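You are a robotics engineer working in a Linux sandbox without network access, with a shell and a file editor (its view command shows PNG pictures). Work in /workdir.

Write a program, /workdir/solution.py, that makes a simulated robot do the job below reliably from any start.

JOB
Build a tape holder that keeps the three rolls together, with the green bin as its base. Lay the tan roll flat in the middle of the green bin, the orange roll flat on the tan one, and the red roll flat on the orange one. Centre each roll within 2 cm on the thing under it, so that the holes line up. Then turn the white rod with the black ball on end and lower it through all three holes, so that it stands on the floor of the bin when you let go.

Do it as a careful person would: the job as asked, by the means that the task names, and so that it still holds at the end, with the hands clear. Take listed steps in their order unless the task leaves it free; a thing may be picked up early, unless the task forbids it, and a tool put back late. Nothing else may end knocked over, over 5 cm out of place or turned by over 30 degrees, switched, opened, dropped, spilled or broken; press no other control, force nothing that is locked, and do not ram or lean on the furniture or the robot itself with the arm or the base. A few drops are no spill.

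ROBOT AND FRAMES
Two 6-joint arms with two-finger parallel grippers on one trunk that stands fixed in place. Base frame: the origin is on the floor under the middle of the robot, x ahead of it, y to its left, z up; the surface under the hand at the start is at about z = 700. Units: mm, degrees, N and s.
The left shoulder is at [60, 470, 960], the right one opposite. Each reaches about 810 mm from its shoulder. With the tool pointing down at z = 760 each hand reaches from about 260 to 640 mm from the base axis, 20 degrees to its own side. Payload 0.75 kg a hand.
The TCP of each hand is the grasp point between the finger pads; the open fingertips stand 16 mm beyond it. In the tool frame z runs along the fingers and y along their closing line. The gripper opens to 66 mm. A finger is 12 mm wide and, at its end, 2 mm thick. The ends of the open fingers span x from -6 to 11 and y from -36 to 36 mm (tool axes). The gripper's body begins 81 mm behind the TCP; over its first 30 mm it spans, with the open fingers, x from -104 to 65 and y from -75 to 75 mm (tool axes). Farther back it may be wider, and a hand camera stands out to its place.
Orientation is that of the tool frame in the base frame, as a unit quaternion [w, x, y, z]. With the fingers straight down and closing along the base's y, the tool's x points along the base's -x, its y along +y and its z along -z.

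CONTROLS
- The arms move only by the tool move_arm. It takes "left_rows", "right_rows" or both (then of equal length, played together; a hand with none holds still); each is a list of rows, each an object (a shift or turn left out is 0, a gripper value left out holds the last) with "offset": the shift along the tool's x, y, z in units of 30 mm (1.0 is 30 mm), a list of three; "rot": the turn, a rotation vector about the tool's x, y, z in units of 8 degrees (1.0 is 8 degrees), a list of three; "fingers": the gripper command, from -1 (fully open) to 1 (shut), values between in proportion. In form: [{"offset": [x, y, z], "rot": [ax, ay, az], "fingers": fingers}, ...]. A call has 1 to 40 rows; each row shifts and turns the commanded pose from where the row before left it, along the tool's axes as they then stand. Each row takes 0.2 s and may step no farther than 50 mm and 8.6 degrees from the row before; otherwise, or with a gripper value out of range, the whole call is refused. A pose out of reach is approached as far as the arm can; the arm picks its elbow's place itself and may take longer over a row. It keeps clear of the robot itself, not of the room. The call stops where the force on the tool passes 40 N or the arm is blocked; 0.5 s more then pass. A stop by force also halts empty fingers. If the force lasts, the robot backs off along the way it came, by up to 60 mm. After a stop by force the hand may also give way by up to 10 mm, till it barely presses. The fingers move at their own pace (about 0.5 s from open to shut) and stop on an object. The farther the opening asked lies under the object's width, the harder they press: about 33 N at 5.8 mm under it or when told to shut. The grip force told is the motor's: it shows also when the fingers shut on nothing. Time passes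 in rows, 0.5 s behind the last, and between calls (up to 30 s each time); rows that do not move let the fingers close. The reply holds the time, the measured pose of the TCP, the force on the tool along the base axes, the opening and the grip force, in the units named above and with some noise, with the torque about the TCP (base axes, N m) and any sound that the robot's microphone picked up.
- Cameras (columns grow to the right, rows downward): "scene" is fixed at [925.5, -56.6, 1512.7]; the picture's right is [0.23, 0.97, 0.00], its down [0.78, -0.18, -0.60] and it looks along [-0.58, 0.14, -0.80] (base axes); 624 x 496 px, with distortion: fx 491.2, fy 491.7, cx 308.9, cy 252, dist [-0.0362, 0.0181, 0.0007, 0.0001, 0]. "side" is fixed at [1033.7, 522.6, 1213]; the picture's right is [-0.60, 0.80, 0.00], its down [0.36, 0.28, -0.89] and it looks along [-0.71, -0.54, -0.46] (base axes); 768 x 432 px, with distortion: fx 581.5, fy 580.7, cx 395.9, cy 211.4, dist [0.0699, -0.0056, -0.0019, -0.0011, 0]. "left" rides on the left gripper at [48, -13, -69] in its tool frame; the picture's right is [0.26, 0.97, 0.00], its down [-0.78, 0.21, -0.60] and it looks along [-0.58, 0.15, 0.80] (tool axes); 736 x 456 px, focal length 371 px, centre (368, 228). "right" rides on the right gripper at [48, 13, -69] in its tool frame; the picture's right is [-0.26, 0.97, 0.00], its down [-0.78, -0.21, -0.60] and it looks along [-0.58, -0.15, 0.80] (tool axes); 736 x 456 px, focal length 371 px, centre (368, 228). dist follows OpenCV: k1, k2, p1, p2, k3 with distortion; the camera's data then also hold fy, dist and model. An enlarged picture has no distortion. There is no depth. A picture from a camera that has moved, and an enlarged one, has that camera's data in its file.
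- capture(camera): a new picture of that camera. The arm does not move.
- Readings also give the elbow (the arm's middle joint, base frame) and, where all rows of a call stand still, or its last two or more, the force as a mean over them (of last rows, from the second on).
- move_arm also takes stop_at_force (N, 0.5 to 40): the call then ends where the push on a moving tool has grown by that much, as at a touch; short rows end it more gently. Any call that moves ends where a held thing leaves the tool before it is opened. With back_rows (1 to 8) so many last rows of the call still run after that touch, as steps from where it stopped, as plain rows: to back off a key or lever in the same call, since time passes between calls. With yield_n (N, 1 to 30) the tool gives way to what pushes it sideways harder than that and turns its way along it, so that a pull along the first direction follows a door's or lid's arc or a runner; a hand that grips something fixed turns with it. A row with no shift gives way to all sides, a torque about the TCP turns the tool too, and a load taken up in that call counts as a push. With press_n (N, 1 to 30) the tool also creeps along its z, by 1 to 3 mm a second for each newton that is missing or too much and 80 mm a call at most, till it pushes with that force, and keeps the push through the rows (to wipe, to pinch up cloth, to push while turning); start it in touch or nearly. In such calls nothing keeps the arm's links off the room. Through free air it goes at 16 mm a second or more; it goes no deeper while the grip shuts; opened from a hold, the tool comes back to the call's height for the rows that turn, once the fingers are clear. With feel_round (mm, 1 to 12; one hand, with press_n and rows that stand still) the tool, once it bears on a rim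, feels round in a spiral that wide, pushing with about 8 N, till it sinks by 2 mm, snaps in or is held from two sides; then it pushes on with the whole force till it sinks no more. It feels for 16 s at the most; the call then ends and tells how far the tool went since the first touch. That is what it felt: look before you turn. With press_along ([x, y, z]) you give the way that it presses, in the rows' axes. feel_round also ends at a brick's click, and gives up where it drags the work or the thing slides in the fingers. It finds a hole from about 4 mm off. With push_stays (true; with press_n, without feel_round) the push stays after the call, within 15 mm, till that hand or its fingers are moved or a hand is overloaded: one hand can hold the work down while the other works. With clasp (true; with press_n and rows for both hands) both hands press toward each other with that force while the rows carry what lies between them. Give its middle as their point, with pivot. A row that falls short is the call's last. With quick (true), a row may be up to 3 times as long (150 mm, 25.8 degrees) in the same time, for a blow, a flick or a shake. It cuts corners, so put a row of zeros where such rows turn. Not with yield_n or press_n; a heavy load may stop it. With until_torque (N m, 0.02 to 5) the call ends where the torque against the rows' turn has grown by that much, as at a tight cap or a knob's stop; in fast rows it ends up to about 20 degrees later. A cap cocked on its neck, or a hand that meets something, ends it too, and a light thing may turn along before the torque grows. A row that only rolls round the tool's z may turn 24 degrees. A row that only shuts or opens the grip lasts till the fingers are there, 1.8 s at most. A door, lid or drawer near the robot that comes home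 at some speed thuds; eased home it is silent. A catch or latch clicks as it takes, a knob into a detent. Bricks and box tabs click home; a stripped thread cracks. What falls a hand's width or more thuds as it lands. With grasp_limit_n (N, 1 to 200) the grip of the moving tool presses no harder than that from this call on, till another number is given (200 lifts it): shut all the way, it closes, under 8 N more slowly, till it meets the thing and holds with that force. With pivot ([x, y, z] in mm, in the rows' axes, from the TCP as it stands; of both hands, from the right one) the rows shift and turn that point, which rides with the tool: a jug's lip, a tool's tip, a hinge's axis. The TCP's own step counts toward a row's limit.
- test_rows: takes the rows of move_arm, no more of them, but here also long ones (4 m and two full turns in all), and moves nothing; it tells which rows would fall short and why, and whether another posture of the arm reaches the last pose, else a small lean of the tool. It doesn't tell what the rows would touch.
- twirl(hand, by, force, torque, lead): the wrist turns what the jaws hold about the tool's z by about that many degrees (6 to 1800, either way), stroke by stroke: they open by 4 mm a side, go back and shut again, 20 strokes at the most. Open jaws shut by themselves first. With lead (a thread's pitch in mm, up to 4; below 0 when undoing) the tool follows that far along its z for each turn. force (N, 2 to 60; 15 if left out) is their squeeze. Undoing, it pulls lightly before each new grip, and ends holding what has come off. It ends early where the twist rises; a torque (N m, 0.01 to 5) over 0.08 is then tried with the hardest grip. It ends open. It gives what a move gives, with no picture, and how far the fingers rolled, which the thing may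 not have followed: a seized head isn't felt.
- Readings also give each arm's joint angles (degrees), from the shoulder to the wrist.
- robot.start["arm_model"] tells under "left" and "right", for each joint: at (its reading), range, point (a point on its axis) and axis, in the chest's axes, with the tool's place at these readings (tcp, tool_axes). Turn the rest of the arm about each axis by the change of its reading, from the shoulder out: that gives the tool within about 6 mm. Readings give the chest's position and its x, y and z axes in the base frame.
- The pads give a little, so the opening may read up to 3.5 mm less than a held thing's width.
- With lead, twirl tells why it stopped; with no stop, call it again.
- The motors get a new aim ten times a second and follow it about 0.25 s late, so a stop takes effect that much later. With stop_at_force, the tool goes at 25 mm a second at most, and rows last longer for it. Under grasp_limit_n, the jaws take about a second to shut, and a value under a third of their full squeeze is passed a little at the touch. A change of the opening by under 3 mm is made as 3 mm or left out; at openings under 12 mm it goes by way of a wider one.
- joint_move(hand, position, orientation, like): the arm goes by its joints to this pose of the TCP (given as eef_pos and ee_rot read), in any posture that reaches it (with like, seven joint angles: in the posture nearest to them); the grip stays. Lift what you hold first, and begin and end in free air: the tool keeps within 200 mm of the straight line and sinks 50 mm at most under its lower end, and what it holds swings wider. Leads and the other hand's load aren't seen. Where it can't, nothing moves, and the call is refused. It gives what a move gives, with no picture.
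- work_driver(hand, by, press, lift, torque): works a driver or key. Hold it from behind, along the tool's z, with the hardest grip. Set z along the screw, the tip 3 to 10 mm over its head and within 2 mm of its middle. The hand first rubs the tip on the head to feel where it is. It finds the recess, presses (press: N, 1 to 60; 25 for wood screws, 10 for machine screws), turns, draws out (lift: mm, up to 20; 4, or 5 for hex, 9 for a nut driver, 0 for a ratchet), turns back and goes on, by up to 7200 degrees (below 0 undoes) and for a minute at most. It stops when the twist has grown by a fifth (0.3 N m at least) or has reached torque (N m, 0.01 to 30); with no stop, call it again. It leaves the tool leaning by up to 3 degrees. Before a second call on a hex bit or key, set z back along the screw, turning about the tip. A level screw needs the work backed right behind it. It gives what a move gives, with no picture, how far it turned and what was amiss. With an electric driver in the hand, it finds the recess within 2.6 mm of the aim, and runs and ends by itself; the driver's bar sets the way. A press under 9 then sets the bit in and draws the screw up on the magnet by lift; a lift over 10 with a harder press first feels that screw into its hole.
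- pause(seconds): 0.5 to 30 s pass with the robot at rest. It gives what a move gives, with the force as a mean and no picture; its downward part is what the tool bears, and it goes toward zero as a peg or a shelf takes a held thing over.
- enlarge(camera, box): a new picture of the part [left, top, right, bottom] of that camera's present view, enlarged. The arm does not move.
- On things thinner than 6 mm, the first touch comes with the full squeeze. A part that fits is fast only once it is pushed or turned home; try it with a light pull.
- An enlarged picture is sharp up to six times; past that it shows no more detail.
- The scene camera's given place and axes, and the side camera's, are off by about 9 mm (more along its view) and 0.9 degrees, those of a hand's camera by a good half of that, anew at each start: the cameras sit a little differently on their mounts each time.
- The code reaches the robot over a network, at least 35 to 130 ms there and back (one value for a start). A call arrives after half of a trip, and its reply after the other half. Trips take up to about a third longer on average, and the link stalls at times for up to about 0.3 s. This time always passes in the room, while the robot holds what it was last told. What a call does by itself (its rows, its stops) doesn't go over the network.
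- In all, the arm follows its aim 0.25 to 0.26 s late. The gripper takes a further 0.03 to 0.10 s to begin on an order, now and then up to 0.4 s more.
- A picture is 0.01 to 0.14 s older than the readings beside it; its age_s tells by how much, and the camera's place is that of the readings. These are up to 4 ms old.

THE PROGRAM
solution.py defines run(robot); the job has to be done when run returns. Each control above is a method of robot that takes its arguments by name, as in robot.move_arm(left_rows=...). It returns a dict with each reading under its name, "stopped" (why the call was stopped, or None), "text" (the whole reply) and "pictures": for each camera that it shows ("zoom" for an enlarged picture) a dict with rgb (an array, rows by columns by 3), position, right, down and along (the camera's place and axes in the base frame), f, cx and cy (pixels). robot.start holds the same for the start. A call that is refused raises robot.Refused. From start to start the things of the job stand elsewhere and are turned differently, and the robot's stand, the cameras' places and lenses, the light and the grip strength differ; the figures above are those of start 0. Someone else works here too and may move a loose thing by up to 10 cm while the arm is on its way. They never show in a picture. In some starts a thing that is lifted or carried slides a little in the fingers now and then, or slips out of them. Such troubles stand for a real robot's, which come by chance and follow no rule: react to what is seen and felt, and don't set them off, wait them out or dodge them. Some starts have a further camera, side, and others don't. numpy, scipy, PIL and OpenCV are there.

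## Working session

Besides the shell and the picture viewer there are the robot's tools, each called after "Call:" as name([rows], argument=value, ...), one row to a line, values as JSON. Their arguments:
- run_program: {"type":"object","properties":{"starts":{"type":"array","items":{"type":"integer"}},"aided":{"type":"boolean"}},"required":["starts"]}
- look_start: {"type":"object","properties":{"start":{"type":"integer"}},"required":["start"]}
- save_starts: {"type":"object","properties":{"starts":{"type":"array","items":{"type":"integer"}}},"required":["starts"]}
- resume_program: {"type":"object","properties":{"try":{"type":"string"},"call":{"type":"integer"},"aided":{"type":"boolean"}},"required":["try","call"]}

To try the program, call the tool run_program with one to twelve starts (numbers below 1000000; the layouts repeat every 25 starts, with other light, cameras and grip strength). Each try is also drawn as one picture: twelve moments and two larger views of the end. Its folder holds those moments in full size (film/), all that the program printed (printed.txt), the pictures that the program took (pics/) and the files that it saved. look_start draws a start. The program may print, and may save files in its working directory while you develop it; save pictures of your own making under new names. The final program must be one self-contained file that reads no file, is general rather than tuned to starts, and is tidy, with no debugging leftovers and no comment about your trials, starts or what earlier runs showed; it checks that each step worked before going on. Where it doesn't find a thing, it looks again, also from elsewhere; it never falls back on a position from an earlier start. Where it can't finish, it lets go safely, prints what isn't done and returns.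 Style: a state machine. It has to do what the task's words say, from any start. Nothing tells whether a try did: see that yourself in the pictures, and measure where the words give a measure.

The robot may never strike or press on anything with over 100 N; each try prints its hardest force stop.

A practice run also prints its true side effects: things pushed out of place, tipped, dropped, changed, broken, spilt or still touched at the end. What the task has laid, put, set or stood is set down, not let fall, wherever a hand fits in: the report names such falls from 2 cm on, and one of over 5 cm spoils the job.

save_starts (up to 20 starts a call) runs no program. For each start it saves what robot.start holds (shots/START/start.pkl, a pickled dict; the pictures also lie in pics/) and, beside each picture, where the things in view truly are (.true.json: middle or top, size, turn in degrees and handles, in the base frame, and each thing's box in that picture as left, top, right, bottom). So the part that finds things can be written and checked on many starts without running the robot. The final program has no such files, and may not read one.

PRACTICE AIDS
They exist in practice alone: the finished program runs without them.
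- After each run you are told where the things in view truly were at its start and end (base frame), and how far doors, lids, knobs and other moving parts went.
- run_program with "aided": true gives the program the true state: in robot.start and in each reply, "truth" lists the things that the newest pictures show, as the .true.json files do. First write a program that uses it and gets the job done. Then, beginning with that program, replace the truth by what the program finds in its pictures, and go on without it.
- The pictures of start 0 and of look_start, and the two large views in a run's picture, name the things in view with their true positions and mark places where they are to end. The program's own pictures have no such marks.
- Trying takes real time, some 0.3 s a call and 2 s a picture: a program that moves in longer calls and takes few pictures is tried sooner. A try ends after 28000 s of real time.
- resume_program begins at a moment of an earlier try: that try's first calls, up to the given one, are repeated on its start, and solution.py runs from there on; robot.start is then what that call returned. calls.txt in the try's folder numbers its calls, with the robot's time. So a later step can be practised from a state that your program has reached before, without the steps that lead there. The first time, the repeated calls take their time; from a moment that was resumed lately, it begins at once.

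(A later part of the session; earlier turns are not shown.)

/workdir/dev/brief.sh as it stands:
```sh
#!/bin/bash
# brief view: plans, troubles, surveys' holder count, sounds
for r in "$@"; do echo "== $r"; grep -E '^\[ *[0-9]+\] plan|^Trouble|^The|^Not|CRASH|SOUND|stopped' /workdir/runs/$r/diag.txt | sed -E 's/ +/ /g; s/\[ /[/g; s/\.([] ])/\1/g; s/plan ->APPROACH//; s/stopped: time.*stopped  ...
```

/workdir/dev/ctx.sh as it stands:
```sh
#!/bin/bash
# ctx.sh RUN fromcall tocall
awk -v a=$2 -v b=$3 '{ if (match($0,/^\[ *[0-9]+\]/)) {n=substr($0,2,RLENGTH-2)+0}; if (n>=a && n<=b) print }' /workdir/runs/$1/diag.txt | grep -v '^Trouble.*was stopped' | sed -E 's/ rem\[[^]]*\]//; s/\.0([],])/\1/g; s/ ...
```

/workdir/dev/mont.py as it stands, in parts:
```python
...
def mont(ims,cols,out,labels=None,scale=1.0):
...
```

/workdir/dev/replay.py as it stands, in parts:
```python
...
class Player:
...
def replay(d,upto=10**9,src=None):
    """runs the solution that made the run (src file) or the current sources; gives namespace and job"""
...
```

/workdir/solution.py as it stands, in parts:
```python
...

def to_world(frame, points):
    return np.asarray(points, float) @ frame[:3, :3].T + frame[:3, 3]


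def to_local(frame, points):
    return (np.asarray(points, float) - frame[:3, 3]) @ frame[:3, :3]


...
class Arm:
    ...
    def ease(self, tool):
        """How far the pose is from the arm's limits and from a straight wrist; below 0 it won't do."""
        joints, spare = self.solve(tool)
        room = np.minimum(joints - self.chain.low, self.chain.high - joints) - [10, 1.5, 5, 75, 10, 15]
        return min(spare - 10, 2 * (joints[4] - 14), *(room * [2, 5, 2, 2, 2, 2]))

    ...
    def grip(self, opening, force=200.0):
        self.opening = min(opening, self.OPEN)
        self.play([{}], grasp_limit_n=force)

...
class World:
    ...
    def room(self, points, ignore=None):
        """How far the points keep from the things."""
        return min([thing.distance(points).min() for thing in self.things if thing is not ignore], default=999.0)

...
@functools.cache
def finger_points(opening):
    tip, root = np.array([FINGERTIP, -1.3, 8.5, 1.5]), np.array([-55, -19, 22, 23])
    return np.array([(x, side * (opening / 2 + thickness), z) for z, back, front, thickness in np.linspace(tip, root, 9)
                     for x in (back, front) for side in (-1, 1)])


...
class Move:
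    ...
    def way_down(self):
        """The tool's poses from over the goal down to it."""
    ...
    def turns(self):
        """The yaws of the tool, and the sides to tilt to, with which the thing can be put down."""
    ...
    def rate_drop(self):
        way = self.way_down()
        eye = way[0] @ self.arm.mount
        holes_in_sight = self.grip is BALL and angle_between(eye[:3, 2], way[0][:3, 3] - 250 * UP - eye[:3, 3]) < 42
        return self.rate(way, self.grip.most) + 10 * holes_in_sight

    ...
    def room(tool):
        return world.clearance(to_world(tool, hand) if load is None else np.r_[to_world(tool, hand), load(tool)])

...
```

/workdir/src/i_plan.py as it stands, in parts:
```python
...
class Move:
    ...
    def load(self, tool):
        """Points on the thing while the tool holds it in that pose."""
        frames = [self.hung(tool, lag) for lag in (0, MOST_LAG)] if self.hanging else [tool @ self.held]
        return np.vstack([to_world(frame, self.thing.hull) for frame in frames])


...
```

Call:
run_program(starts=[15,16,17,18,19,20,21,22,23,24], aided=true)

```text
start 15: the program ran to its end; ended at 436 s after 277 calls; force stops 0; side effects: none; picture: runs/016_start15/film.png
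truly, at the start (base frame, mm): tape roll middle [378.0, 328.0, 724.0], turned 91.0 degrees; first green parts bin top [489.0, 41.0, 706.0], turned -171.0 degrees; marking tape roll middle [355.0, -197.0, 725.0], turned 121.0 degrees; warning tape roll middle [579.0, -148.0, 724.0], turned 17.0 degrees; downrod middle [547.0, 303.0, 721.0], turned 160.0 degrees; parts bin middle [489.0, 41.0, 730.0], turned -171.0 degrees; tape measure middle [750.0, -182.0, 733.0], turned -90.0 degrees
truly, at the end (base frame, mm): tape roll middle [489.0, 44.0, 730.0], turned 118.0 degrees; marking tape roll middle [490.0, 43.0, 779.0], turned 9.0 degrees; warning tape roll middle [489.0, 45.0, 828.0], turned 16.0 degrees; downrod middle [491.0, 44.0, 806.0], turned -38.0 degrees
Trouble in CARRY: the right arm was stopped in row 12 (right hand): the held thing left the tool; the commanded pose is now the measured one
Trouble in LIFT: the right arm was stopped in row 4 (right hand): the held thing left the tool; the commanded pose is now the measured one
Trouble in CARRY: the right arm was stopped in row 5 (right hand): the held thing left the tool; the commanded pose is now the measured one
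The tape holder is built.
cpu 91 s True

start 16: the program ran to its end; ended at 305 s after 218 calls; force stops 0; side effects: none; picture: runs/016_start16/film.png
truly, at the start (base frame, mm): tape roll middle [378.0, 346.0, 724.0], turned 66.0 degrees; first green parts bin top [337.0, 43.0, 706.0], turned 77.0 degrees; marking tape roll middle [392.0, -187.0, 725.0], turned -19.0 degrees; warning tape roll middle [583.0, -249.0, 724.0], turned -119.0 degrees; downrod middle [618.0, 190.0, 721.0], turned -71.0 degrees; parts bin middle [337.0, 43.0, 730.0], turned 77.0 degrees
truly, at the end (base frame, mm): tape roll middle [333.0, 41.0, 730.0], turned -32.0 degrees; marking tape roll middle [336.0, 42.0, 779.0], turned -103.0 degrees; warning tape roll middle [335.0, 43.0, 828.0], turned -78.0 degrees; downrod middle [335.0, 42.0, 806.0], turned 84.0 degrees
truly, parts that move: front side flap of the ninth fan carton turns from 0 (shut) to 194 (open) degrees: 194 at the start, 194 to 194 on the way, 194 at the end
The tape holder is built.
cpu 69 s True

start 17: the program ran to its end; ended at 267 s after 186 calls; force stops 0; side effects: none; picture: runs/016_start17/film.png
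truly, at the start (base frame, mm): tape roll middle [390.0, 288.0, 724.0], turned 100.0 degrees; first green parts bin top [368.0, 17.0, 706.0], turned -10.0 degrees; marking tape roll middle [365.0, -192.0, 725.0], turned 147.0 degrees; warning tape roll middle [586.0, -176.0, 724.0], turned 38.0 degrees; downrod middle [556.0, 221.0, 721.0], turned 52.0 degrees; parts bin middle [368.0, 17.0, 730.0], turned -10.0 degrees; tape measure middle [750.0, -173.0, 733.0], turned -90.0 degrees
truly, at the end (base frame, mm): tape roll middle [364.0, 20.0, 730.0], turned -82.0 degrees; first green parts bin top [364.0, 18.0, 706.0], turned -11.0 degrees; marking tape roll middle [364.0, 19.0, 779.0], turned -11.0 degrees; warning tape roll middle [363.0, 19.0, 828.0], turned 78.0 degrees; downrod middle [364.0, 17.0, 806.0], turned 166.0 degrees
The tape holder is built.
cpu 57 s True

start 18: the program ran to its end; ended at 226 s after 176 calls; force stops 0; side effects: none; picture: runs/016_start18/film.png
truly, at the start (base frame, mm): tape roll middle [353.0, 296.0, 724.0], turned 106.0 degrees; first green parts bin top [370.0, 84.0, 706.0], turned -99.0 degrees; marking tape roll middle [374.0, -132.0, 725.0], turned 115.0 degrees; warning tape roll middle [584.0, -211.0, 724.0], turned -166.0 degrees; downrod middle [544.0, 306.0, 721.0], turned 27.0 degrees; parts bin middle [370.0, 84.0, 730.0], turned -99.0 degrees; tape measure middle [750.0, -134.0, 733.0], turned -90.0 degrees
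truly, at the end (base frame, mm): tape roll middle [365.0, 83.0, 730.0], turned -25.0 degrees; marking tape roll middle [364.0, 84.0, 779.0], turned 81.0 degrees; warning tape roll middle [364.0, 84.0, 828.0], turned -95.0 degrees; downrod middle [365.0, 83.0, 806.0], turned 158.0 degrees
The tape holder is built.
cpu 46 s True

start 19: the program ran to its end; ended at 692 s after 549 calls; force stops 5, the hardest at 48 N; side effects: bin spare was pushed out of place; picture: runs/016_start19/film.png
truly, at the start (base frame, mm): tape roll middle [398.0, 150.0, 724.0], turned -9.0 degrees; first green parts bin top [367.0, -51.0, 706.0], turned 4.0 degrees; marking tape roll middle [358.0, -229.0, 725.0], turned -4.0 degrees; warning tape roll middle [548.0, -337.0, 724.0], turned -125.0 degrees; downrod middle [578.0, 28.0, 721.0], turned 4.0 degrees; parts bin middle [367.0, -51.0, 730.0], turned 4.0 degrees
truly, at the end (base frame, mm): tape roll middle [402.0, 202.0, 730.0], turned 173.0 degrees; marking tape roll middle [403.0, 202.0, 779.0], turned 64.0 degrees; warning tape roll middle [402.0, 205.0, 828.0], turned -62.0 degrees; downrod middle [401.0, 204.0, 806.0], turned -28.0 degrees; parts bin middle [400.0, 204.0, 730.0], turned 28.0 degrees
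in LOWER: the tan roll doesn't go down
Trouble in LOWER: the tan roll doesn't go down
Trouble in LOWER: the tan roll doesn't go down
Trouble in LOWER: the left arm was stopped in row 6 (left hand): the force on the tool passed its limit at 46 N (the readings are from after the stop)
Trouble in ALIGN: what is under the tan roll isn't seen where it was
Trouble in ALIGN: what is under the tan roll isn't seen where it was
Trouble in LOWER: the left arm was stopped in row 2 (left hand): the force on the tool passed its limit at 48 N (the readings are from after the stop)
Trouble in LOWER: the left arm was stopped in row 5 (left hand): the force on the tool passed its limit at 45 N (the readings are from after the stop)
Trouble in LOWER: the left arm was stopped in row 3 (left hand): the force on the tool passed its limit at 41 N (the readings are from after the stop)
The tape holder is built.
cpu 201 s True

start 20: the program ran to its end; ended at 314 s after 229 calls; force stops 0; side effects: none; picture: runs/016_start20/film.png
truly, at the start (base frame, mm): tape roll middle [318.0, 326.0, 724.0], turned -93.0 degrees; marking tape roll middle [310.0, -180.0, 725.0], turned 41.0 degrees; warning tape roll middle [505.0, -56.0, 724.0], turned -142.0 degrees; downrod middle [533.0, 297.0, 721.0], turned 19.0 degrees; parts bin middle [318.0, 108.0, 730.0], turned -169.0 degrees; tape measure middle [700.0, -107.0, 733.0], turned -90.0 degrees
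truly, at the end (base frame, mm): tape roll middle [324.0, 99.0, 730.0], turned -62.0 degrees; marking tape roll middle [322.0, 98.0, 779.0], turned 119.0 degrees; warning tape roll middle [324.0, 100.0, 828.0], turned -128.0 degrees; downrod middle [322.0, 99.0, 806.0], turned -148.0 degrees; parts bin middle [326.0, 102.0, 730.0], turned -170.0 degrees
Trouble in CARRY: the right arm was stopped in row 5 (right hand): the held thing left the tool; the commanded pose is now the measured one
Trouble in PLAN: no hand can get at the rod
Trouble in PLAN: no hand can get at the rod
Trouble in PLAN: no hand can get at the rod
Not in place: rod
cpu 99 s True

start 21: the program ran to its end; ended at 266 s after 191 calls; force stops 0; side effects: none; picture: runs/016_start21/film.png
truly, at the start (base frame, mm): tape roll middle [351.0, 218.0, 724.0], turned 104.0 degrees; first green parts bin top [348.0, 50.0, 706.0], turned -90.0 degrees; marking tape roll middle [362.0, -125.0, 725.0], turned 8.0 degrees; warning tape roll middle [527.0, -233.0, 724.0], turned 31.0 degrees; downrod middle [603.0, 230.0, 721.0], turned -145.0 degrees; parts bin middle [348.0, 50.0, 730.0], turned -90.0 degrees
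truly, at the end (base frame, mm): tape roll middle [353.0, 49.0, 730.0], turned 126.0 degrees; marking tape roll middle [350.0, 50.0, 779.0], turned -126.0 degrees; warning tape roll middle [352.0, 50.0, 828.0], turned -154.0 degrees; downrod middle [353.0, 47.0, 806.0], turned -178.0 degrees
Trouble in APPROACH: the left hand's camera doesn't show the tan roll where it was
The tape holder is built.
cpu 53 s True

start 22: the program ran to its end; ended at 384 s after 280 calls; force stops 3, the hardest at 40 N; side effects: none; picture: runs/016_start22/film.png
truly, at the start (base frame, mm): tape roll middle [346.0, 248.0, 724.0], turned 154.0 degrees; first green parts bin top [403.0, -4.0, 706.0], turned -179.0 degrees; marking tape roll middle [307.0, -153.0, 725.0], turned 169.0 degrees; warning tape roll middle [577.0, -253.0, 724.0], turned 74.0 degrees; downrod middle [559.0, 91.0, 721.0], turned -99.0 degrees; parts bin middle [403.0, -4.0, 730.0], turned -179.0 degrees; tape measure middle [700.0, -243.0, 733.0], turned -90.0 degrees
truly, at the end (base frame, mm): tape roll middle [401.0, 4.0, 730.0], turned -35.0 degrees; marking tape roll middle [401.0, 2.0, 779.0], turned 1.0 degrees; warning tape roll middle [403.0, 4.0, 828.0], turned 107.0 degrees; downrod middle [405.0, 3.0, 806.0], turned 55.0 degrees
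Trouble in ALIGN: the left arm was stopped in row 3 (left hand): the force on the tool passed its limit at 40 N (the readings are from after the stop)
Trouble in UPEND: the left arm was stopped in row 6 (left hand): the force on the tool passed its limit at 40 N (the readings are from after the stop)
Trouble in UPEND: the left arm was stopped in row 5 (left hand): the force on the tool passed its limit at 40 N (the readings are from after the stop)
The tape holder is built.
cpu 99 s True

start 23: the program ran to its end; ended at 244 s after 179 calls; force stops 0; side effects: none; picture: runs/016_start23/film.png
truly, at the start (base frame, mm): tape roll middle [434.0, 119.0, 724.0], turned 91.0 degrees; first green parts bin top [430.0, -62.0, 706.0], turned -90.0 degrees; marking tape roll middle [391.0, -242.0, 725.0], turned -2.0 degrees; warning tape roll middle [550.0, -263.0, 724.0], turned 98.0 degrees; downrod middle [614.0, 161.0, 721.0], turned 142.0 degrees; parts bin middle [430.0, -62.0, 730.0], turned -90.0 degrees
truly, at the end (base frame, mm): tape roll middle [425.0, -58.0, 730.0], turned -166.0 degrees; marking tape roll middle [428.0, -58.0, 779.0], turned -90.0 degrees; warning tape roll middle [426.0, -57.0, 828.0], turned 168.0 degrees; downrod middle [430.0, -62.0, 806.0], turned -18.0 degrees
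The tape holder is built.
cpu 47 s True

start 24: the program ran to its end; ended at 253 s after 188 calls; force stops 0; side effects: none; picture: runs/016_start24/film.png
truly, at the start (base frame, mm): tape roll middle [332.0, 191.0, 724.0], turned 139.0 degrees; first green parts bin top [330.0, 11.0, 706.0], turned 163.0 degrees; marking tape roll middle [337.0, -217.0, 725.0], turned 97.0 degrees; warning tape roll middle [478.0, -252.0, 724.0], turned -113.0 degrees; downrod middle [567.0, 233.0, 721.0], turned -81.0 degrees; parts bin middle [330.0, 11.0, 730.0], turned 163.0 degrees; tape measure middle [700.0, -204.0, 733.0], turned -90.0 degrees
truly, at the end (base frame, mm): tape roll middle [332.0, 17.0, 730.0], turned 127.0 degrees; first green parts bin top [331.0, 14.0, 706.0], turned 162.0 degrees; marking tape roll middle [331.0, 15.0, 779.0], turned 54.0 degrees; warning tape roll middle [331.0, 16.0, 828.0], turned -156.0 degrees; downrod middle [332.0, 16.0, 806.0], turned -111.0 degrees
The tape holder is built.
cpu 53 s True
```

```bash
cd /workdir && dev/brief.sh 016_start19 016_start20 016_start22 016_start15| grep -v '^Trouble.*was stopped' | cut -c1-110; dev/ctx.sh 016_start19 0 75 | head -30
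```

```text
== 016_start19
[4]  tan roll left pick[493 -126 0 0]
 stopped in row 4 (left hand): the held thing left the tool; the commanded pose is now the measured one
[28]  tan roll left pick[504 54 -0 -0]
 stopped in row 2 (left hand): the force on the tool passed its limit at 40 N (the readings are from after the
      2 Trouble in LOWER: the tan roll doesn't go down
[117]  tan roll left pick[546 -78 -0 -0]
Trouble in LOWER: the tan roll doesn't go down
 stopped in row 6 (left hand): the force on the tool passed its limit at 46 N (the readings are from after the
      2 Trouble in ALIGN: what is under the tan roll isn't seen where it was
 stopped in row 2 (left hand): the force on the tool passed its limit at 48 N (the readings are from after the
 stopped in row 5 (left hand): the force on the tool passed its limit at 45 N (the readings are from after the
 stopped in row 3 (left hand): the force on the tool passed its limit at 41 N (the readings are from after the
[264]  tan roll left pick[553 -12 0 -0]
[303]  orange roll right spot [388 -48] pick[407 134 0 0]
[342]  orange roll left pick[567 -101 -0 -0]
[380]  red roll right spot [388 -48] pick[524 144 0 0]
[424]  red roll left pick[568 -95 0 0]
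[463]  rod left spot [460 48] pick[675 130 -25 23]
[504]  rod left pick[593 110 0 20]
The tape holder is built.
== 016_start20
[4]  tan roll left pick[334 -88 -0 -0]
[47]  orange roll right pick[344 -64 -0 10]
[88]  red roll right pick[582 150 0 10]
 stopped in row 5 (right hand): the held thing left the tool; the commanded pose is now the measured one
[110]  red roll right pick[582 -144 -0 10]
[160]  rod left pick[566 146 0 -0]
[206] plan ->SEARCH 
[210] plan ->TROUBLE 
Trouble in PLAN: no hand can get at the rod
[215] plan ->SEARCH 
[219] plan ->TROUBLE 
Trouble in PLAN: no hand can get at the rod
[224] plan ->SEARCH 
[228] plan ->TROUBLE 
Trouble in PLAN: no hand can get at the rod
Not in place: rod
== 016_start22
[4]  tan roll left pick[390 -120 -0 -0]
[50]  orange roll right pick[428 -40 0 -0]
[93]  red roll right pick[524 144 0 0]
[128]  rod left spot [532 168] pick[621 -117 12 10]
[169]  rod left pick[586 -116 -0 20]
 stopped in row 3 (left hand): the force on the tool passed its limit at 40 N (the readings are from after the
 stopped in row 6 (left hand): the force on the tool passed its limit at 40 N (the readings are from after the
 stopped in row 5 (left hand): the force on the tool passed its limit at 40 N (the readings are from after the
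[232]  rod left pick[483 -22 0 -0]
The tape holder is built.
== 016_start15
[4]  tan roll left pick[314 -69 -0 10]
[50]  orange roll right pick[401 6 -0 25]
 stopped in row 12 (right hand): the held thing left the tool; the commanded pose is now the measured one
[79]  orange roll right pick[397 103 -0 25]
 stopped in row 4 (right hand): the held thing left the tool; the commanded pose is now the measured one
[106]  orange roll right pick[393 92 -0 25]
[166]  red roll right pick[581 146 0 25]
 stopped in row 5 (right hand): the held thing left the tool; the commanded pose is now the measured one
[193]  red roll right pick[606 -147 -0 25]
[231]  rod left pick[434 1 -0 0]
The tape holder is built.
[4] survey ->PLAN gauge[0.2 -8.3] tan[0.3 -0.1 0] orange[-0.8 0.5 0] red[-1.6 0.1 0] rod[-0.8 0.2 0] holder 1
[4] plan ->APPROACH tan roll left pick[493 -126 0 0]
[10] approach->GRASP w44.1 tool[444 147.2 776.2] off[-1.7 1 -1.3 4.7 1.3 -3.8] true[398 150 724] tilt0 est-true[0.5 -0.2 0] tilt0.0
 probe w18.6 phase-15.9
 probe w16.3 phase8.0
 probe w15.6 phase3.0
[19] grasp ->LIFT w15.6 tool[440.5 131.9 731.1] true[401 150 724] tilt0 est-true[-2.5 -0.2 0] tilt0.0 phase3.0
 stopped in row 4 (left hand): the held thing left the tool
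[20] lift ->TROUBLE w0.0 tool[438.4 134 764.6] true[401 152 724] tilt0 est-true[-2.5 -2.2 0] tilt0.0 held[3 44.6 7] ax[0 0 -57.3]
[21] recover ->WITHDRAW w0.0 tool[438.4 134 764.6] true[401 152 724] tilt0 est-true[-2.5 -2.2 0] tilt0.0
[23] withdraw->SURVEY w31.2 tool[440.4 132.8 822.4] true[401 152 724] tilt0 est-true[-2.5 -2.2 0] tilt0.0
[28] survey ->PLAN gauge[2.3 3.1] tan[-0.1 -0.6 0] orange[-0.9 0.6 0] red[-1.7 0.2 0] rod[-1.1 0.2 0] holder 1
[28] plan ->APPROACH tan roll left pick[504 54 -0 -0]
[34] approach->GRASP w44.1 tool[449.7 139.3 775.7] off[-2.2 0.7 -1.2 5.9 1.2 -1.6] true[401 152 724] tilt0 est-true[1.1 -0.4 0] tilt0.0
 probe w18.6 phase-17.5
 probe w15.6 phase0.8
[41] grasp ->LIFT w15.6 tool[439.8 131.5 730] true[398 148 724] tilt0 est-true[3.8 3.3 0] tilt0.0 phase0.8
[43] lift ->CARRY w15.6 tool[440.5 131.3 761.7] true[398 147 756] tilt0 est-true[1.3 1.8 2.7] tilt1.9 held[-0.1 -44.7 3.5] ax[-1.2 0.8 -57.3]
[46] carry ->ALIGN w15.6 tool[365.3 -5.2 830.1] true[371 -51 830] tilt8 est-true[28.1 200.2 -71.3] tilt1.9 at[567 -61 8 -2] held[-0.1 -44.7 3.5] ax[-1.2 0.8 -57.3]
[53] align ->LOWER w15.6 tool[361 -6.1 801.7] true[367 -50 802] tilt7 est-true[-0.4 -0.1 -0.3] tilt7.4 inbin[0.1 1 72] ph0.0 held[-2.3 -43.9 6] ax[-0.1 -0.5 -57.3]
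 stopped in row 2 (left hand): the force on the tool passed its limit at 40 N 
[55] lower ->TROUBLE w16.0 tool[367.8 -14.3 773.7] true[370 -54 770] tilt1 est-true[0.6 -1.1 31.7] tilt7.4 inbin[-0.9 2.1 40] ph-1.0 held[-2.3 -43.9 6] ax[-0.1 -0.5 -57.3]
[57] recover ->CARRY w16.0 tool[367.7 -14.3 773.8] true[370 -54 770] tilt1 est-true[2 -4.5 0.3] tilt1.8 held[-1.2 -44.3 4.8] ax[-0.7 0 -57.3]
[60] carry ->ALIGN w15.6 tool[363.1 -7.7 830.9] true[370 -52 831] tilt8 est-true[-2.8 -1.1 -60.7] tilt1.8 at[568 -62 9 -1] held[-1.2 -44.3 4.8] ax[-0.7 0 -57.3]
[67] align ->LOWER w15.6 tool[365.3 -10.2 805.1] true[371 -54 805] tilt8 est-true[-0.5 -0.2 0.3] tilt7.7 inbin[1.1 0.9 75] ph-1.0 held[-2.4 -43.8 6.1] ax[-0.1 -0.6 -57.3]
[72] lower ->TROUBLE w16.0 tool[369.7 -14.2 773.9] true[374 -59 770] tilt2 est-true[-0 0.7 0] tilt1.7 inbin[0.1 1 40] ph0.0 held[-1.6 -44.2 5.1] ax[-0.5 -0.1 -57.3]
Trouble in LOWER: the tan roll doesn't go down
[74] recover ->CARRY w16.0 tool[369.8 -14.4 774] true[375 -59 770] tilt2 est-true[-1.2 0.3 0.5] tilt1.8 held[-1.3 -44.3 4.8] ax[-0.7 0.1 -57.3]
```

View /workdir/runs/016_start19/film.png

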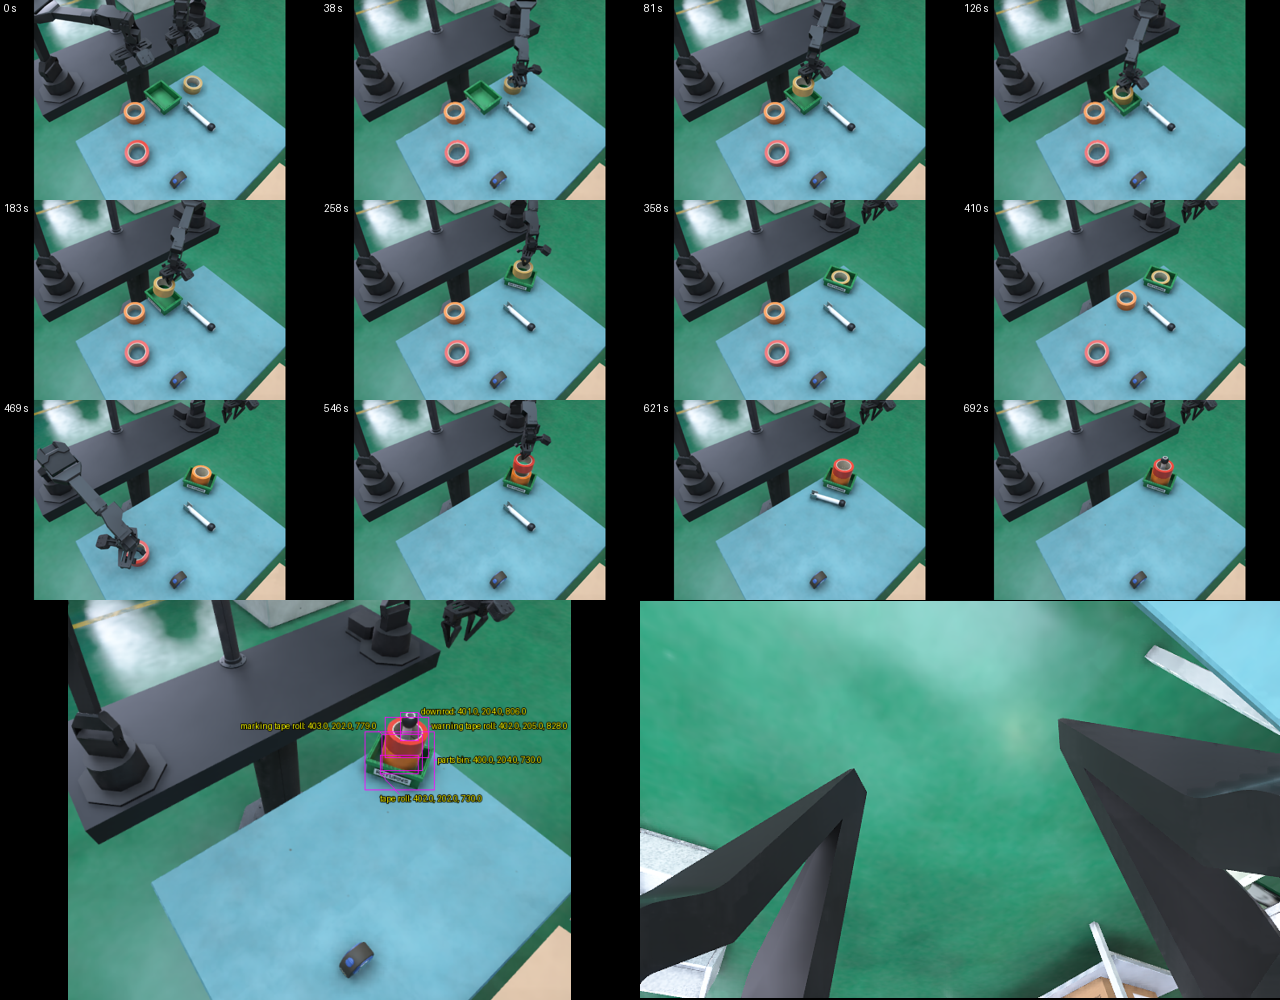

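```bash
cd /workdir && dev/ctx.sh 016_start19 75 302 | grep -v '^ *probe\|stopped' | sed -E 's/ est-true\[[^]]*\]//; s/ off\[[^]]*\]//' | cut -c1-175
```

```text
[77] carry ->ALIGN w15.6 tool[363.3 -6.2 794.9] true[369 -53 792] tilt5 tilt1.8 at[567 -61 5 1] held[-1.3 -44.3 4.8] ax[-0.7 0.1 -57.3]
[84] align ->LOWER w15.6 tool[365.7 -8.3 803.5] true[371 -53 804] tilt8 tilt8.2 inbin[-0.1 -1 74] ph0.0 held[-2.3 -43.9 5.9] ax[-0 -0.4 -57.3]
[89] lower ->TROUBLE w16.0 tool[371.2 -11.2 773.8] true[376 -55 770] tilt1 tilt1.5 inbin[1.1 1.9 40] ph0.0 held[-1.7 -44.2 5.2] ax[-0.4 -0.1 -57.3]
Trouble in LOWER: the tan roll doesn't go down
[91] recover ->SET_ASIDE w16.0 tool[371.4 -11.7 773.9] true[376 -56 770] tilt2 tilt1.5 held[-1.4 -44.2 4.9] ax[-0.7 -0.1 -57.3]
[91] set_aside->CARRY w16.0 tool[371.4 -11.7 773.9] true[376 -56 770] tilt2 tilt1.5 held[-1.4 -44.2 4.9] ax[-0.7 -0.1 -57.3]
[94] carry ->ALIGN w15.6 tool[504.4 166.7 760.5] true[527 128 752] tilt2 tilt1.5 at[539 -64 -2 -0] held[-1.4 -44.2 4.9] ax[-0.7 -0.1 -57.3]
[101] align ->LOWER w15.6 tool[509.1 160 760.1] true[534 123 754] tilt0 tilt0.2 inbin[170.8 163.3 24] ph-9.0 held[-2.3 -44 5.4] ax[-0.2 0.1 -57.3]
[109] lower ->RELEASE w15.6 tool[511.1 159.2 729.7] true[536 123 724] tilt0 tilt0.5 inbin[172.8 163.2 -6] ph-9.0 held[-2.3 -44 5.4] ax[-0.2 0.1 -57.3]
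[114] release ->SURVEY w33.8 tool[511.2 156.9 783.6] true[535 122 724] tilt0 tilt0.0 inbin[171.7 162.2 -6] ph-9.0
[117] survey ->PLAN gauge[1.5 3.8] tan[-0.1 0.1 0] orange[-1.4 1.1 0] red[-2.3 0.7 0] rod[-1.4 0.4 0] holder 1
[117] plan ->APPROACH tan roll left pick[546 -78 -0 -0]
[123] approach->GRASP w43.7 tool[510.4 157.7 778.1] true[535 122 724] tilt0 tilt0.0
[130] grasp ->LIFT w15.6 tool[511.3 162 732] true[537 127 724] tilt0 tilt0.0 phase-1.5
[132] lift ->CARRY w15.6 tool[510.4 162.2 759.5] true[536 127 751] tilt0 tilt0.5 held[0.1 -44 6.8] ax[-0.4 0.5 -57.3]
[135] carry ->ALIGN w15.6 tool[369.3 -4.9 828.6] true[375 -49 827] tilt8 tilt0.5 at[569 -59 7 -1] held[0.1 -44 6.8] ax[-0.4 0.5 -57.3]
[142] align ->LOWER w15.6 tool[369.6 -4.4 808.9] true[373 -49 807] tilt8 tilt8.0 inbin[1 -0.1 77] ph1.0 held[-0.7 -43.7 7.8] ax[0.1 0.1 -57.3]
[147] lower ->TROUBLE w16.0 tool[375.2 -7.2 773.8] true[377 -51 767] tilt1 tilt1.1 inbin[0.1 2 37] ph0.0 held[0 -44 7] ax[-0.1 0.3 -57.3]
Trouble in LOWER: the tan roll doesn't go down
[149] recover ->CARRY w16.0 tool[375.9 -9.9 773.6] true[378 -52 767] tilt1 tilt1.1 held[0.2 -44.1 6.8] ax[-0.3 0.4 -57.3]
[152] carry ->ALIGN w15.6 tool[366.2 0.6 799.5] true[370 -45 795] tilt5 tilt1.1 at[563 -60 5 1] held[0.2 -44.1 6.8] ax[-0.3 0.4 -57.3]
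[159] align ->LOWER w15.6 tool[371.2 -2.1 804.8] true[375 -47 803] tilt8 tilt8.0 inbin[0.9 -1.1 73] ph1.0 held[-0.6 -43.9 7.7] ax[0.2 0.2 -57.3]
[165] lower ->TROUBLE w15.6 tool[374.8 -5.1 764.8] true[378 -49 757] tilt0 tilt0.5 inbin[0.8 -3.1 27] ph0.0 held[-0 -43.9 7.5] ax[-0 -0.2 -57.3]
[167] recover ->CARRY w15.6 tool[374.8 -4.9 765] true[378 -49 757] tilt1 tilt0.6 held[0.3 -43.8 8.1] ax[-0 -0.8 -57.3]
[170] carry ->ALIGN w15.6 tool[376.4 0 898.3] true[378 -44 826] tilt8 tilt0.6 at[568 -60 9 -0] held[0.3 -43.8 8.1] ax[-0 -0.8 -57.3]
[173] align ->TROUBLE w15.6 tool[377.4 -2 899.3] true[378 -44 827] tilt8 tilt8.3 inbin[0.1 1 27] ph0.0 held[0.3 -43.8 8.1] ax[-0 -0.8 -57.3]
Trouble in ALIGN: what is under the tan roll isn't seen where it was
[175] recover ->SET_ASIDE w15.6 tool[377.7 -1.8 900.2] true[378 -44 827] tilt8 tilt7.7 held[0.2 -43.7 8.3] ax[-0.1 -1.1 -57.3]
[175] set_aside->CARRY w15.6 tool[377.7 -1.8 900.2] true[378 -44 827] tilt8 tilt7.7 held[0.2 -43.7 8.3] ax[-0.1 -1.1 -57.3]
[178] carry ->ALIGN w15.6 tool[401.7 138.3 824] true[386 124 786] tilt1 tilt7.7 at[443 -60 1 0] held[0.2 -43.7 8.3] ax[-0.1 -1.1 -57.3]
[181] align ->TROUBLE w15.6 tool[402 138.7 824] true[385 124 786] tilt1 tilt0.8 inbin[-0.8 -2.9 27] ph0.0 held[0.2 -43.7 8.3] ax[-0.1 -1.1 -57.3]
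Trouble in ALIGN: what is under the tan roll isn't seen where it was
[183] recover ->SET_ASIDE w15.6 tool[400.8 139.5 823.9] true[385 124 786] tilt1 tilt0.4 held[0.3 -43.7 8.3] ax[-0.2 -1.2 -57.3]
[183] set_aside->CARRY w15.6 tool[400.8 139.5 823.9] true[385 124 786] tilt1 tilt0.4 held[0.3 -43.7 8.3] ax[-0.2 -1.2 -57.3]
[186] carry ->ALIGN w15.6 tool[559.6 285.6 776.7] true[577 265 763] tilt1 tilt0.4 at[520 -65 2 0] held[0.3 -43.7 8.3] ax[-0.2 -1.2 -57.3]
[189] align ->LOWER w15.6 tool[555.4 284.8 775.1] true[577 265 763] tilt1 tilt1.1 inbin[-0.7 -2.1 27] ph0.0 held[0.3 -44.2 7.6] ax[0.2 -0.2 -57.3]
[191] lower ->TROUBLE w15.6 tool[578.6 280 764.3] true[589 263 758] tilt1 tilt1.1 inbin[0.7 -2.1 28] ph0.0 held[0.3 -44.2 7.6] ax[0.2 -0.2 -57.3]
[193] recover ->SET_ASIDE w15.6 tool[578.5 280 764.3] true[589 263 758] tilt1 tilt1.3 held[2.1 -44.5 7.2] ax[-1.1 -0.9 -57.3]
[193] set_aside->CARRY w15.6 tool[578.5 280 764.3] true[589 263 758] tilt1 tilt1.3 held[2.1 -44.5 7.2] ax[-1.1 -0.9 -57.3]
[196] carry ->ALIGN w15.6 tool[193.5 203.1 860.3] true[391 221 804] tilt1 tilt1.3 at[377 -65 1 -2] held[2.1 -44.5 7.2] ax[-1.1 -0.9 -57.3]
[203] align ->LOWER w15.6 tool[189.6 199.5 764.3] true[390 219 758] tilt0 tilt0.2 inbin[0.7 -2.7 28] ph0.0 held[0.8 -44.3 8.1] ax[-0.1 -0.9 -57.3]
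[204] lower ->TROUBLE w15.6 tool[193.3 196.9 764.5] true[391 218 758] tilt0 tilt0.2 inbin[-0.2 -2.2 28] ph0.0 held[0.8 -44.3 8.1] ax[-0.1 -0.9 -57.3]
[206] recover ->SET_ASIDE w15.6 tool[193.3 196.9 764.5] true[391 218 758] tilt0 tilt1.5 held[1.3 -44.7 7.2] ax[-0.5 -0.4 -57.3]
[206] set_aside->CARRY w15.6 tool[193.3 196.9 764.5] true[391 218 758] tilt0 tilt1.5 held[1.3 -44.7 7.2] ax[-0.5 -0.4 -57.3]
[209] carry ->ALIGN w15.6 tool[368.9 261 812.3] true[391 221 804] tilt1 tilt1.5 at[376 -65 1 -1] held[1.3 -44.7 7.2] ax[-0.5 -0.4 -57.3]
[212] align ->CARRY w15.6 tool[369.3 258.8 812.3] true[391 221 804] tilt1 tilt0.7 inbin[1.4 0.3 74] ph0.0 held[0 -44.1 9] ax[0.3 -1.6 -57.3]
[215] carry ->ALIGN w15.6 tool[344.8 220.4 826.1] true[391 220 816] tilt1 tilt0.7 at[382 -132 2 0] held[0 -44.1 9] ax[0.3 -1.6 -57.3]
[226] align ->LOWER w15.6 tool[342.8 223.2 761.3] true[387 222 751] tilt1 tilt0.8 inbin[-2.2 0.1 21] ph-10.0 held[-0.4 -44 9.3] ax[5.3 0.8 -57]
[236] lower ->TROUBLE w16.0 tool[349.6 215.8 739.6] true[393 217 730] tilt0 tilt0.2 inbin[-0.5 -0.9 0] ph-8.0 held[-0.7 -43.8 9.6] ax[6.1 0.3 -57]
[238] recover ->SET_ASIDE w15.6 tool[349.6 215.7 739.6] true[393 217 730] tilt0 tilt0.7 held[-0.8 -43.9 8.9] ax[7.3 0 -56.8]
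[238] set_aside->CARRY w15.6 tool[349.6 215.7 739.6] true[393 217 730] tilt0 tilt0.7 held[-0.8 -43.9 8.9] ax[7.3 0 -56.8]
[241] carry ->ALIGN w15.6 tool[536.2 257.7 804.4] true[582 267 792] tilt2 tilt0.7 at[523 -130 0 8] held[-0.8 -43.9 8.9] ax[7.3 0 -56.8]
[248] align ->LOWER w15.6 tool[538.2 259.2 765.6] true[581 268 755] tilt0 tilt0.2 inbin[190.2 -38.6 25] ph6.0 held[-0.8 -44.1 11.6] ax[6 -0.1 -57]
[256] lower ->RELEASE w15.6 tool[538.9 257.7 735.1] true[582 266 724] tilt0 tilt0.1 inbin[190.2 -40.8 -6] ph6.0 held[-0.5 -43.8 11.8] ax[5.5 -0.8 -57]
[261] release ->SURVEY w33.8 tool[537.3 263.6 788.6] true[582 266 724] tilt0 tilt0.0 inbin[190.2 -40.8 -6] ph6.0
[264] survey ->PLAN gauge[0.1 4.9] tan[-1 -0 0] orange[-2.9 1.7 0] red[-3.7 1.1 0] rod[-2.7 0.8 0] holder 1
[264] plan ->APPROACH tan roll left pick[553 -12 0 -0]
[270] approach->GRASP w43.7 tool[581.7 309.9 776.6] true[582 266 724] tilt0 tilt0.0
[273] grasp ->LIFT w15.6 tool[583.4 309.8 732.8] true[586 266 724] tilt0 tilt0.0 phase0.1
[275] lift ->CARRY w15.6 tool[579.2 311.3 760.5] true[581 268 751] tilt1 tilt0.8 held[0.4 -44.2 7.9] ax[-0.2 0.6 -57.3]
[278] carry ->ALIGN w15.6 tool[425.8 246.2 841.9] true[393 218 823] tilt9 tilt0.8 at[432 13 -3 7] held[0.4 -44.2 7.9] ax[-0.2 0.6 -57.3]
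[285] align ->LOWER w15.6 tool[427.4 244.9 821.5] true[396 216 806] tilt8 tilt8.1 inbin[1.8 -0.9 76] ph0.0 held[-0.1 -44 14.3] ax[-1.2 -0.5 -57.3]
[293] lower ->RELEASE w15.6 tool[429 241.7 744.2] true[398 210 730] tilt0 tilt0.1 inbin[0.9 -2.7 0] ph0.0 held[-0 -44.1 14.1] ax[-1.3 -0.3 -57.3]
[298] release ->SURVEY w26.6 tool[428 241.2 800] true[399 210 730] tilt0 tilt0.0 inbin[2.2 -2.3 0] ph0.0
```

```bash
cd /workdir && for r in 014_start0 014_start4 015_start2 015_start6 015_start7 015_start11 016_start16 016_start17 016_start18 016_start21 016_start22 016_start23 016_start24; do echo -n "$r "; grep -E 'lower ' runs/$r/diag.txt | head -2 | sed -E 's/.*inbin/inbin/; s/ held.*//; s/ +/ /g' | tr '\n' ' '; grep -E 'align ' runs/$r/diag.txt | head -1 | sed -E 's/.*inbin/hover inbin/; s/ +/ /g'; done; ls dev; ls runs | head -20 | tr '\n' ' '
```

```text
014_start0 inbin[ 1.1 -2.8 0. ] ph0.0 inbin[ 1.7 -1.5 49. ] ph0.0 hover inbin[ 0.3 -0.9 76. ] ph0.0 held[ 0.8 -44. 7.1] ax[ -0.1 0.1 -57.3]
014_start4 inbin[-0.9 -1.8 0. ] ph2.0 inbin[ 1.8 1.3 49. ] ph2.0 hover inbin[-0.9 0.4 75. ] ph2.0 held[ 1.5 45.8 11.5] ax[ -9.8 0. -56.5]
015_start2 inbin[-1.8 -1.4 0. ] ph0.0 inbin[-0.6 -2.2 49. ] ph0.0 hover inbin[-1.2 0.8 76. ] ph0.0 held[ 1.3 -44. 6.7] ax[ 0.3 0. -57.3]
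015_start6 inbin[-0. -1. 0.] ph2.0 inbin[-2. 2. 49.] ph0.0 hover inbin[ 0. 0. 76.] ph1.0 held[ -3.2 -42.6 6.8] ax[ 0.5 -0.3 -57.3]
015_start7 inbin[-1. -2. 0.] ph-2.0 inbin[-1. -3. 49.] ph0.0 hover inbin[-2. -2. 73.] ph0.0 held[ -2. -43.9 5.8] ax[ -0.2 1.1 -57.3]
015_start11 inbin[ 0.1 -2. 0. ] ph-1.0 inbin[ 0.1 -3. 49. ] ph0.0 hover inbin[-2. -0. 75.] ph-1.0 held[ 1.1 44.8 6.6] ax[ -0.1 -0.6 -57.3]
016_start16 inbin[-0.2 1. 0. ] ph0.0 inbin[ 2.4 -1.5 50. ] ph0.0 hover inbin[ 1. 0.2 74. ] ph0.0 held[-1.6 44.5 6.3] ax[ 0.1 0.1 -57.3]
016_start17 inbin[-1.3 1.8 0. ] ph0.0 inbin[-0.2 1. 49. ] ph0.0 hover inbin[-1.2 0.8 74. ] ph2.0 held[ 0.6 44.5 6.7] ax[ -0.1 0.4 -57.3]
016_start18 inbin[-1. -0.2 0. ] ph2.0 inbin[-1.5 -3.3 49. ] ph0.0 hover inbin[ 1. 0.2 73. ] ph1.0 held[-3.2 45.9 6.3] ax[ 0.2 -0.8 -57.3]
016_start21 inbin[0. 2. 0.] ph0.0 inbin[-0. -2. 49.] ph0.0 hover inbin[-0. -1. 71.] ph0.0 held[ 0.9 44.3 12.5] ax[ -0.5 0.7 -57.3]
016_start22 inbin[-0.1 -3. 0. ] ph0.0 inbin[-1. 0. 49.] ph1.0 hover inbin[-1. 0. 74.] ph0.0 held[ 2.5 44.2 7.9] ax[ 0. 0.1 -57.3]
016_start23 inbin[-1. -2. 0.] ph-4.0 inbin[ 0. 1. 49.] ph0.0 hover inbin[-1. 1. 73.] ph-3.0 held[-6. 44.7 14.8] ax[ 19.2 -0.2 -54. ]
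016_start24 inbin[ 0.9 -2.9 0. ] ph1.0 inbin[ 0.3 -1. 49. ] ph0.0 hover inbin[ 0.3 -1. 74. ] ph0.0 held[ 1.1 -44. 10.4] ax[ -0.7 -0.6 -57.3]
a.png
brief.sh
build.sh
c1.py
c2.py
c3.py
cases.py
colstat.py
common.py
ctx.sh
diag.py
dump.py
exp_base.py
exp_lean.py
f1.py
kin0.py
m0.png
m1.png
m2.png
mont.py
mot.py
plot.py
r1.py
r2.py
replay.py
show.sh
sid.py
sub.py
summ.py
t1.py
t10.py
t11.py
t12.py
t2.py
t3.py
t4.py
t5.py
t6.py
t7.py
t8.py
t9.py
003_start0 004_start0 005_start0 006_start0 007_start0 008_start0 008_start1 009_start0 010_start0 011_start1 013_start0 013_start4 013_start5 013_start8 014_start0 014_start4 014_start5 014_start8 015_start10 015_start11 
```

```bash
cd /workdir && cat > dev/pics.py <<'EOF'
"""pics.py RUN cols scale call call ...  -> /tmp/m.png"""
from replay import *
P=Player('/workdir/runs/'+sys.argv[1]);ims=[];labels=[]
for n in map(int,sys.argv[4:]):
    for (k,name),f in P.files.items():
        if k==n: ims.append(cv2.imread(f));labels.append(f'{n} {name}')
mont(ims,int(sys.argv[2]),'/tmp/m.png',labels,float(sys.argv[3]))
EOF
python3 - <<'EOF'
import pickle
log=pickle.load(open('/workdir/runs/016_start19/log.pkl','rb'))
for n in list(range(52,58))+list(range(67,73))+list(range(158,174)):
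    name,kw,r=log[n]
    print(n,name,kw.get('camera',''),len(kw.get('left_rows',[])),r['left_eef_pos'],r['left_force'],r['left_width'],[(t['centre'],t['yaw'],t['tilt']) for t in r.get('truth') or [] if t['name'] in('tape roll','parts bin')])
EOF
python3 dev/pics.py 016_start19 2 1 71 72 166 173
```

```text
Traceback (most recent call last):
  File "<stdin>", line 5, in <module>
KeyError: 'left_eef_pos'
```

View /tmp/m.png

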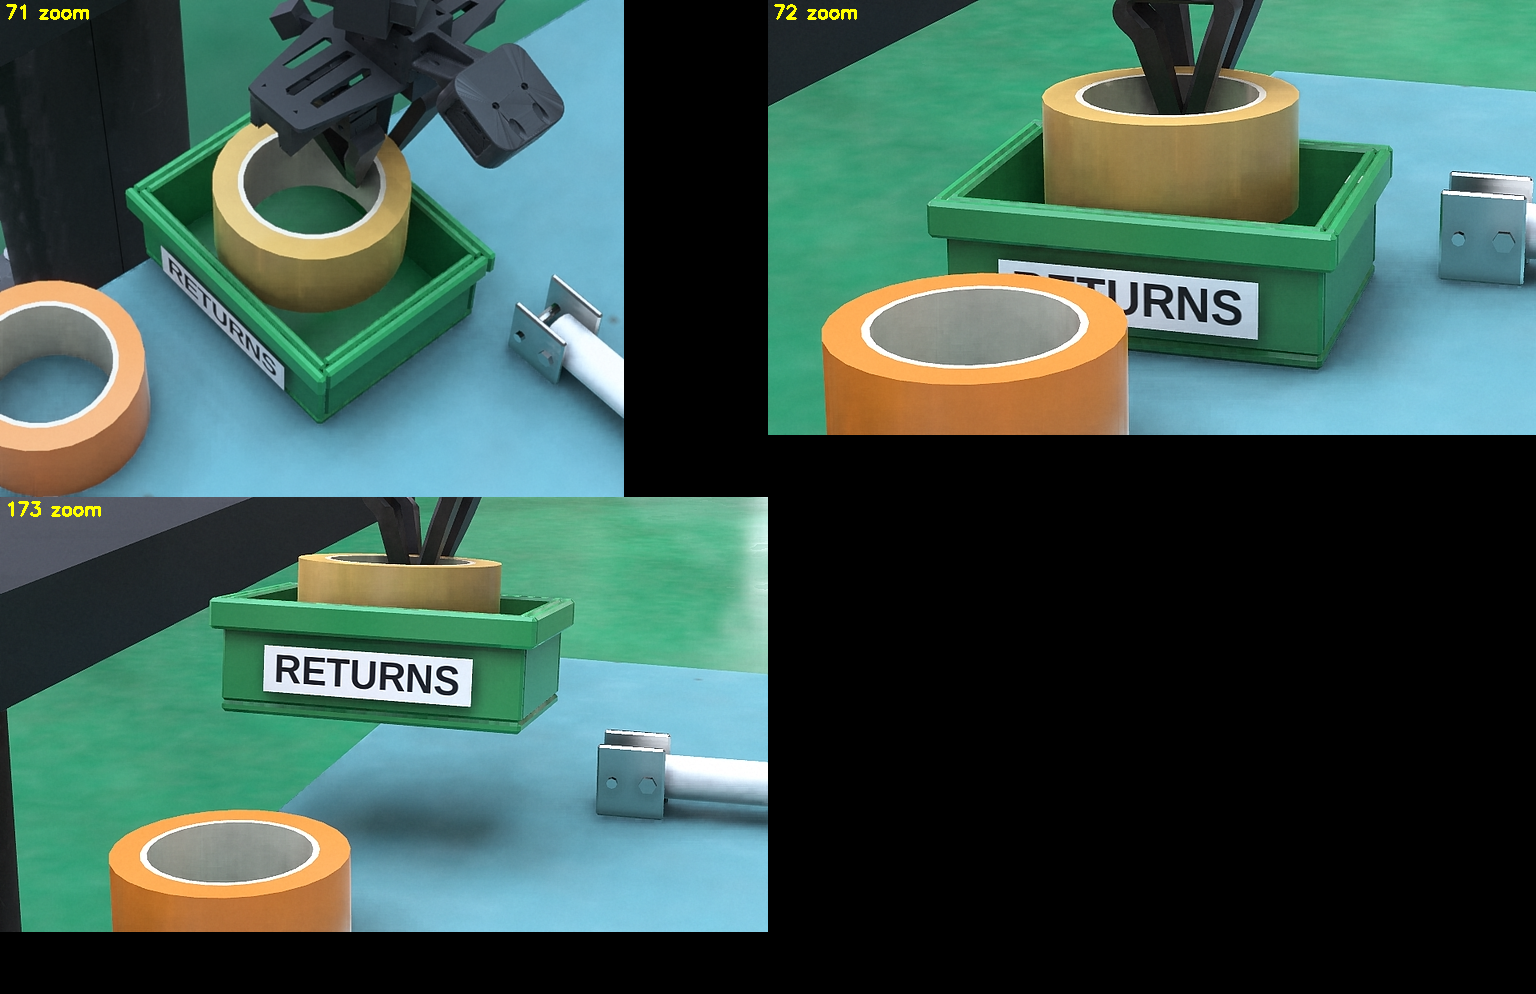

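```bash
cd /workdir/dev && cat > r3.py <<'EOF'
from replay import *
import io,contextlib
with contextlib.redirect_stdout(io.StringIO()):
    ns,job=replay('/workdir/runs/016_start19',53,'/workdir/runs/016_start19/solution.py')
m=job.move;W=job.world;print(m.yaw,m.side,m.least_ease)
for m.yaw,m.side in list(m.turns()):
    way=m.way_down();f=ns['to_world'](way[-1],ns['finger_points'](m.grip.most))
    print(m.yaw,m.side,'%.1f'%m.rate_drop(),'room %.1f'%W.room(f,m.thing),'ease %.0f'%min(m.arm.ease(t) for t in way),ns['to_local'](W.bin.pose,f)[[0,1,4,5,8,9],1].round(1))
EOF
python3 r3.py
```

```text
0 1 -8.0
0 1 56.2 room -0.4 ease 33 [33.3 59.3 30.7 62.  28.  64.8]
0 -1 -inf room -2.0 ease -2 [28.3 54.3 25.7 57.  23.  59.8]
36 1 -inf room -3.8 ease 36 [26.8 47.8 26.  51.4 25.2 54.9]
36 -1 -inf room -2.0 ease -0 [21.8 42.8 21.  46.4 20.2 49.9]
72 1 52.4 room 3.5 ease 20 [11.1 19.1 12.4 22.1 13.6 25. ]
72 -1 -inf room 3.5 ease -31 [ 6.1 14.1  7.4 17.1  8.6 20. ]
108 1 -inf room 4.8 ease -34 [ -7.9 -16.   -5.  -14.7  -2.1 -13.5]
108 -1 -inf room 4.8 ease -55 [-12.9 -21.  -10.  -19.7  -7.1 -18.5]
144 1 -inf room -3.1 ease -55 [-23.  -44.  -19.6 -44.9 -16.2 -45.9]
144 -1 -inf room -1.7 ease -69 [-28.  -49.  -24.6 -49.9 -21.2 -50.9]
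180 1 -inf room -2.0 ease -55 [-28.3 -54.3 -25.7 -57.  -23.  -59.8]
180 -1 -inf room -0.4 ease -86 [-33.3 -59.3 -30.7 -62.  -28.  -64.8]
216 1 -inf room -2.0 ease -54 [-21.8 -42.8 -21.  -46.4 -20.2 -49.9]
216 -1 -inf room -3.8 ease -88 [-26.8 -47.8 -26.  -51.4 -25.2 -54.9]
252 1 -inf room 3.5 ease -55 [ -6.1 -14.1  -7.4 -17.1  -8.6 -20. ]
252 -1 -inf room 3.5 ease -74 [-11.1 -19.1 -12.4 -22.1 -13.6 -25. ]
288 1 -inf room 4.8 ease -55 [12.9 21.  10.  19.7  7.1 18.5]
288 -1 -inf room 4.8 ease -55 [ 7.9 16.   5.  14.7  2.1 13.5]
324 1 -inf room -1.7 ease 14 [28.  49.  24.6 49.9 21.2 50.9]
324 -1 -inf room -3.1 ease -29 [23.  44.  19.6 44.9 16.2 45.9]
```

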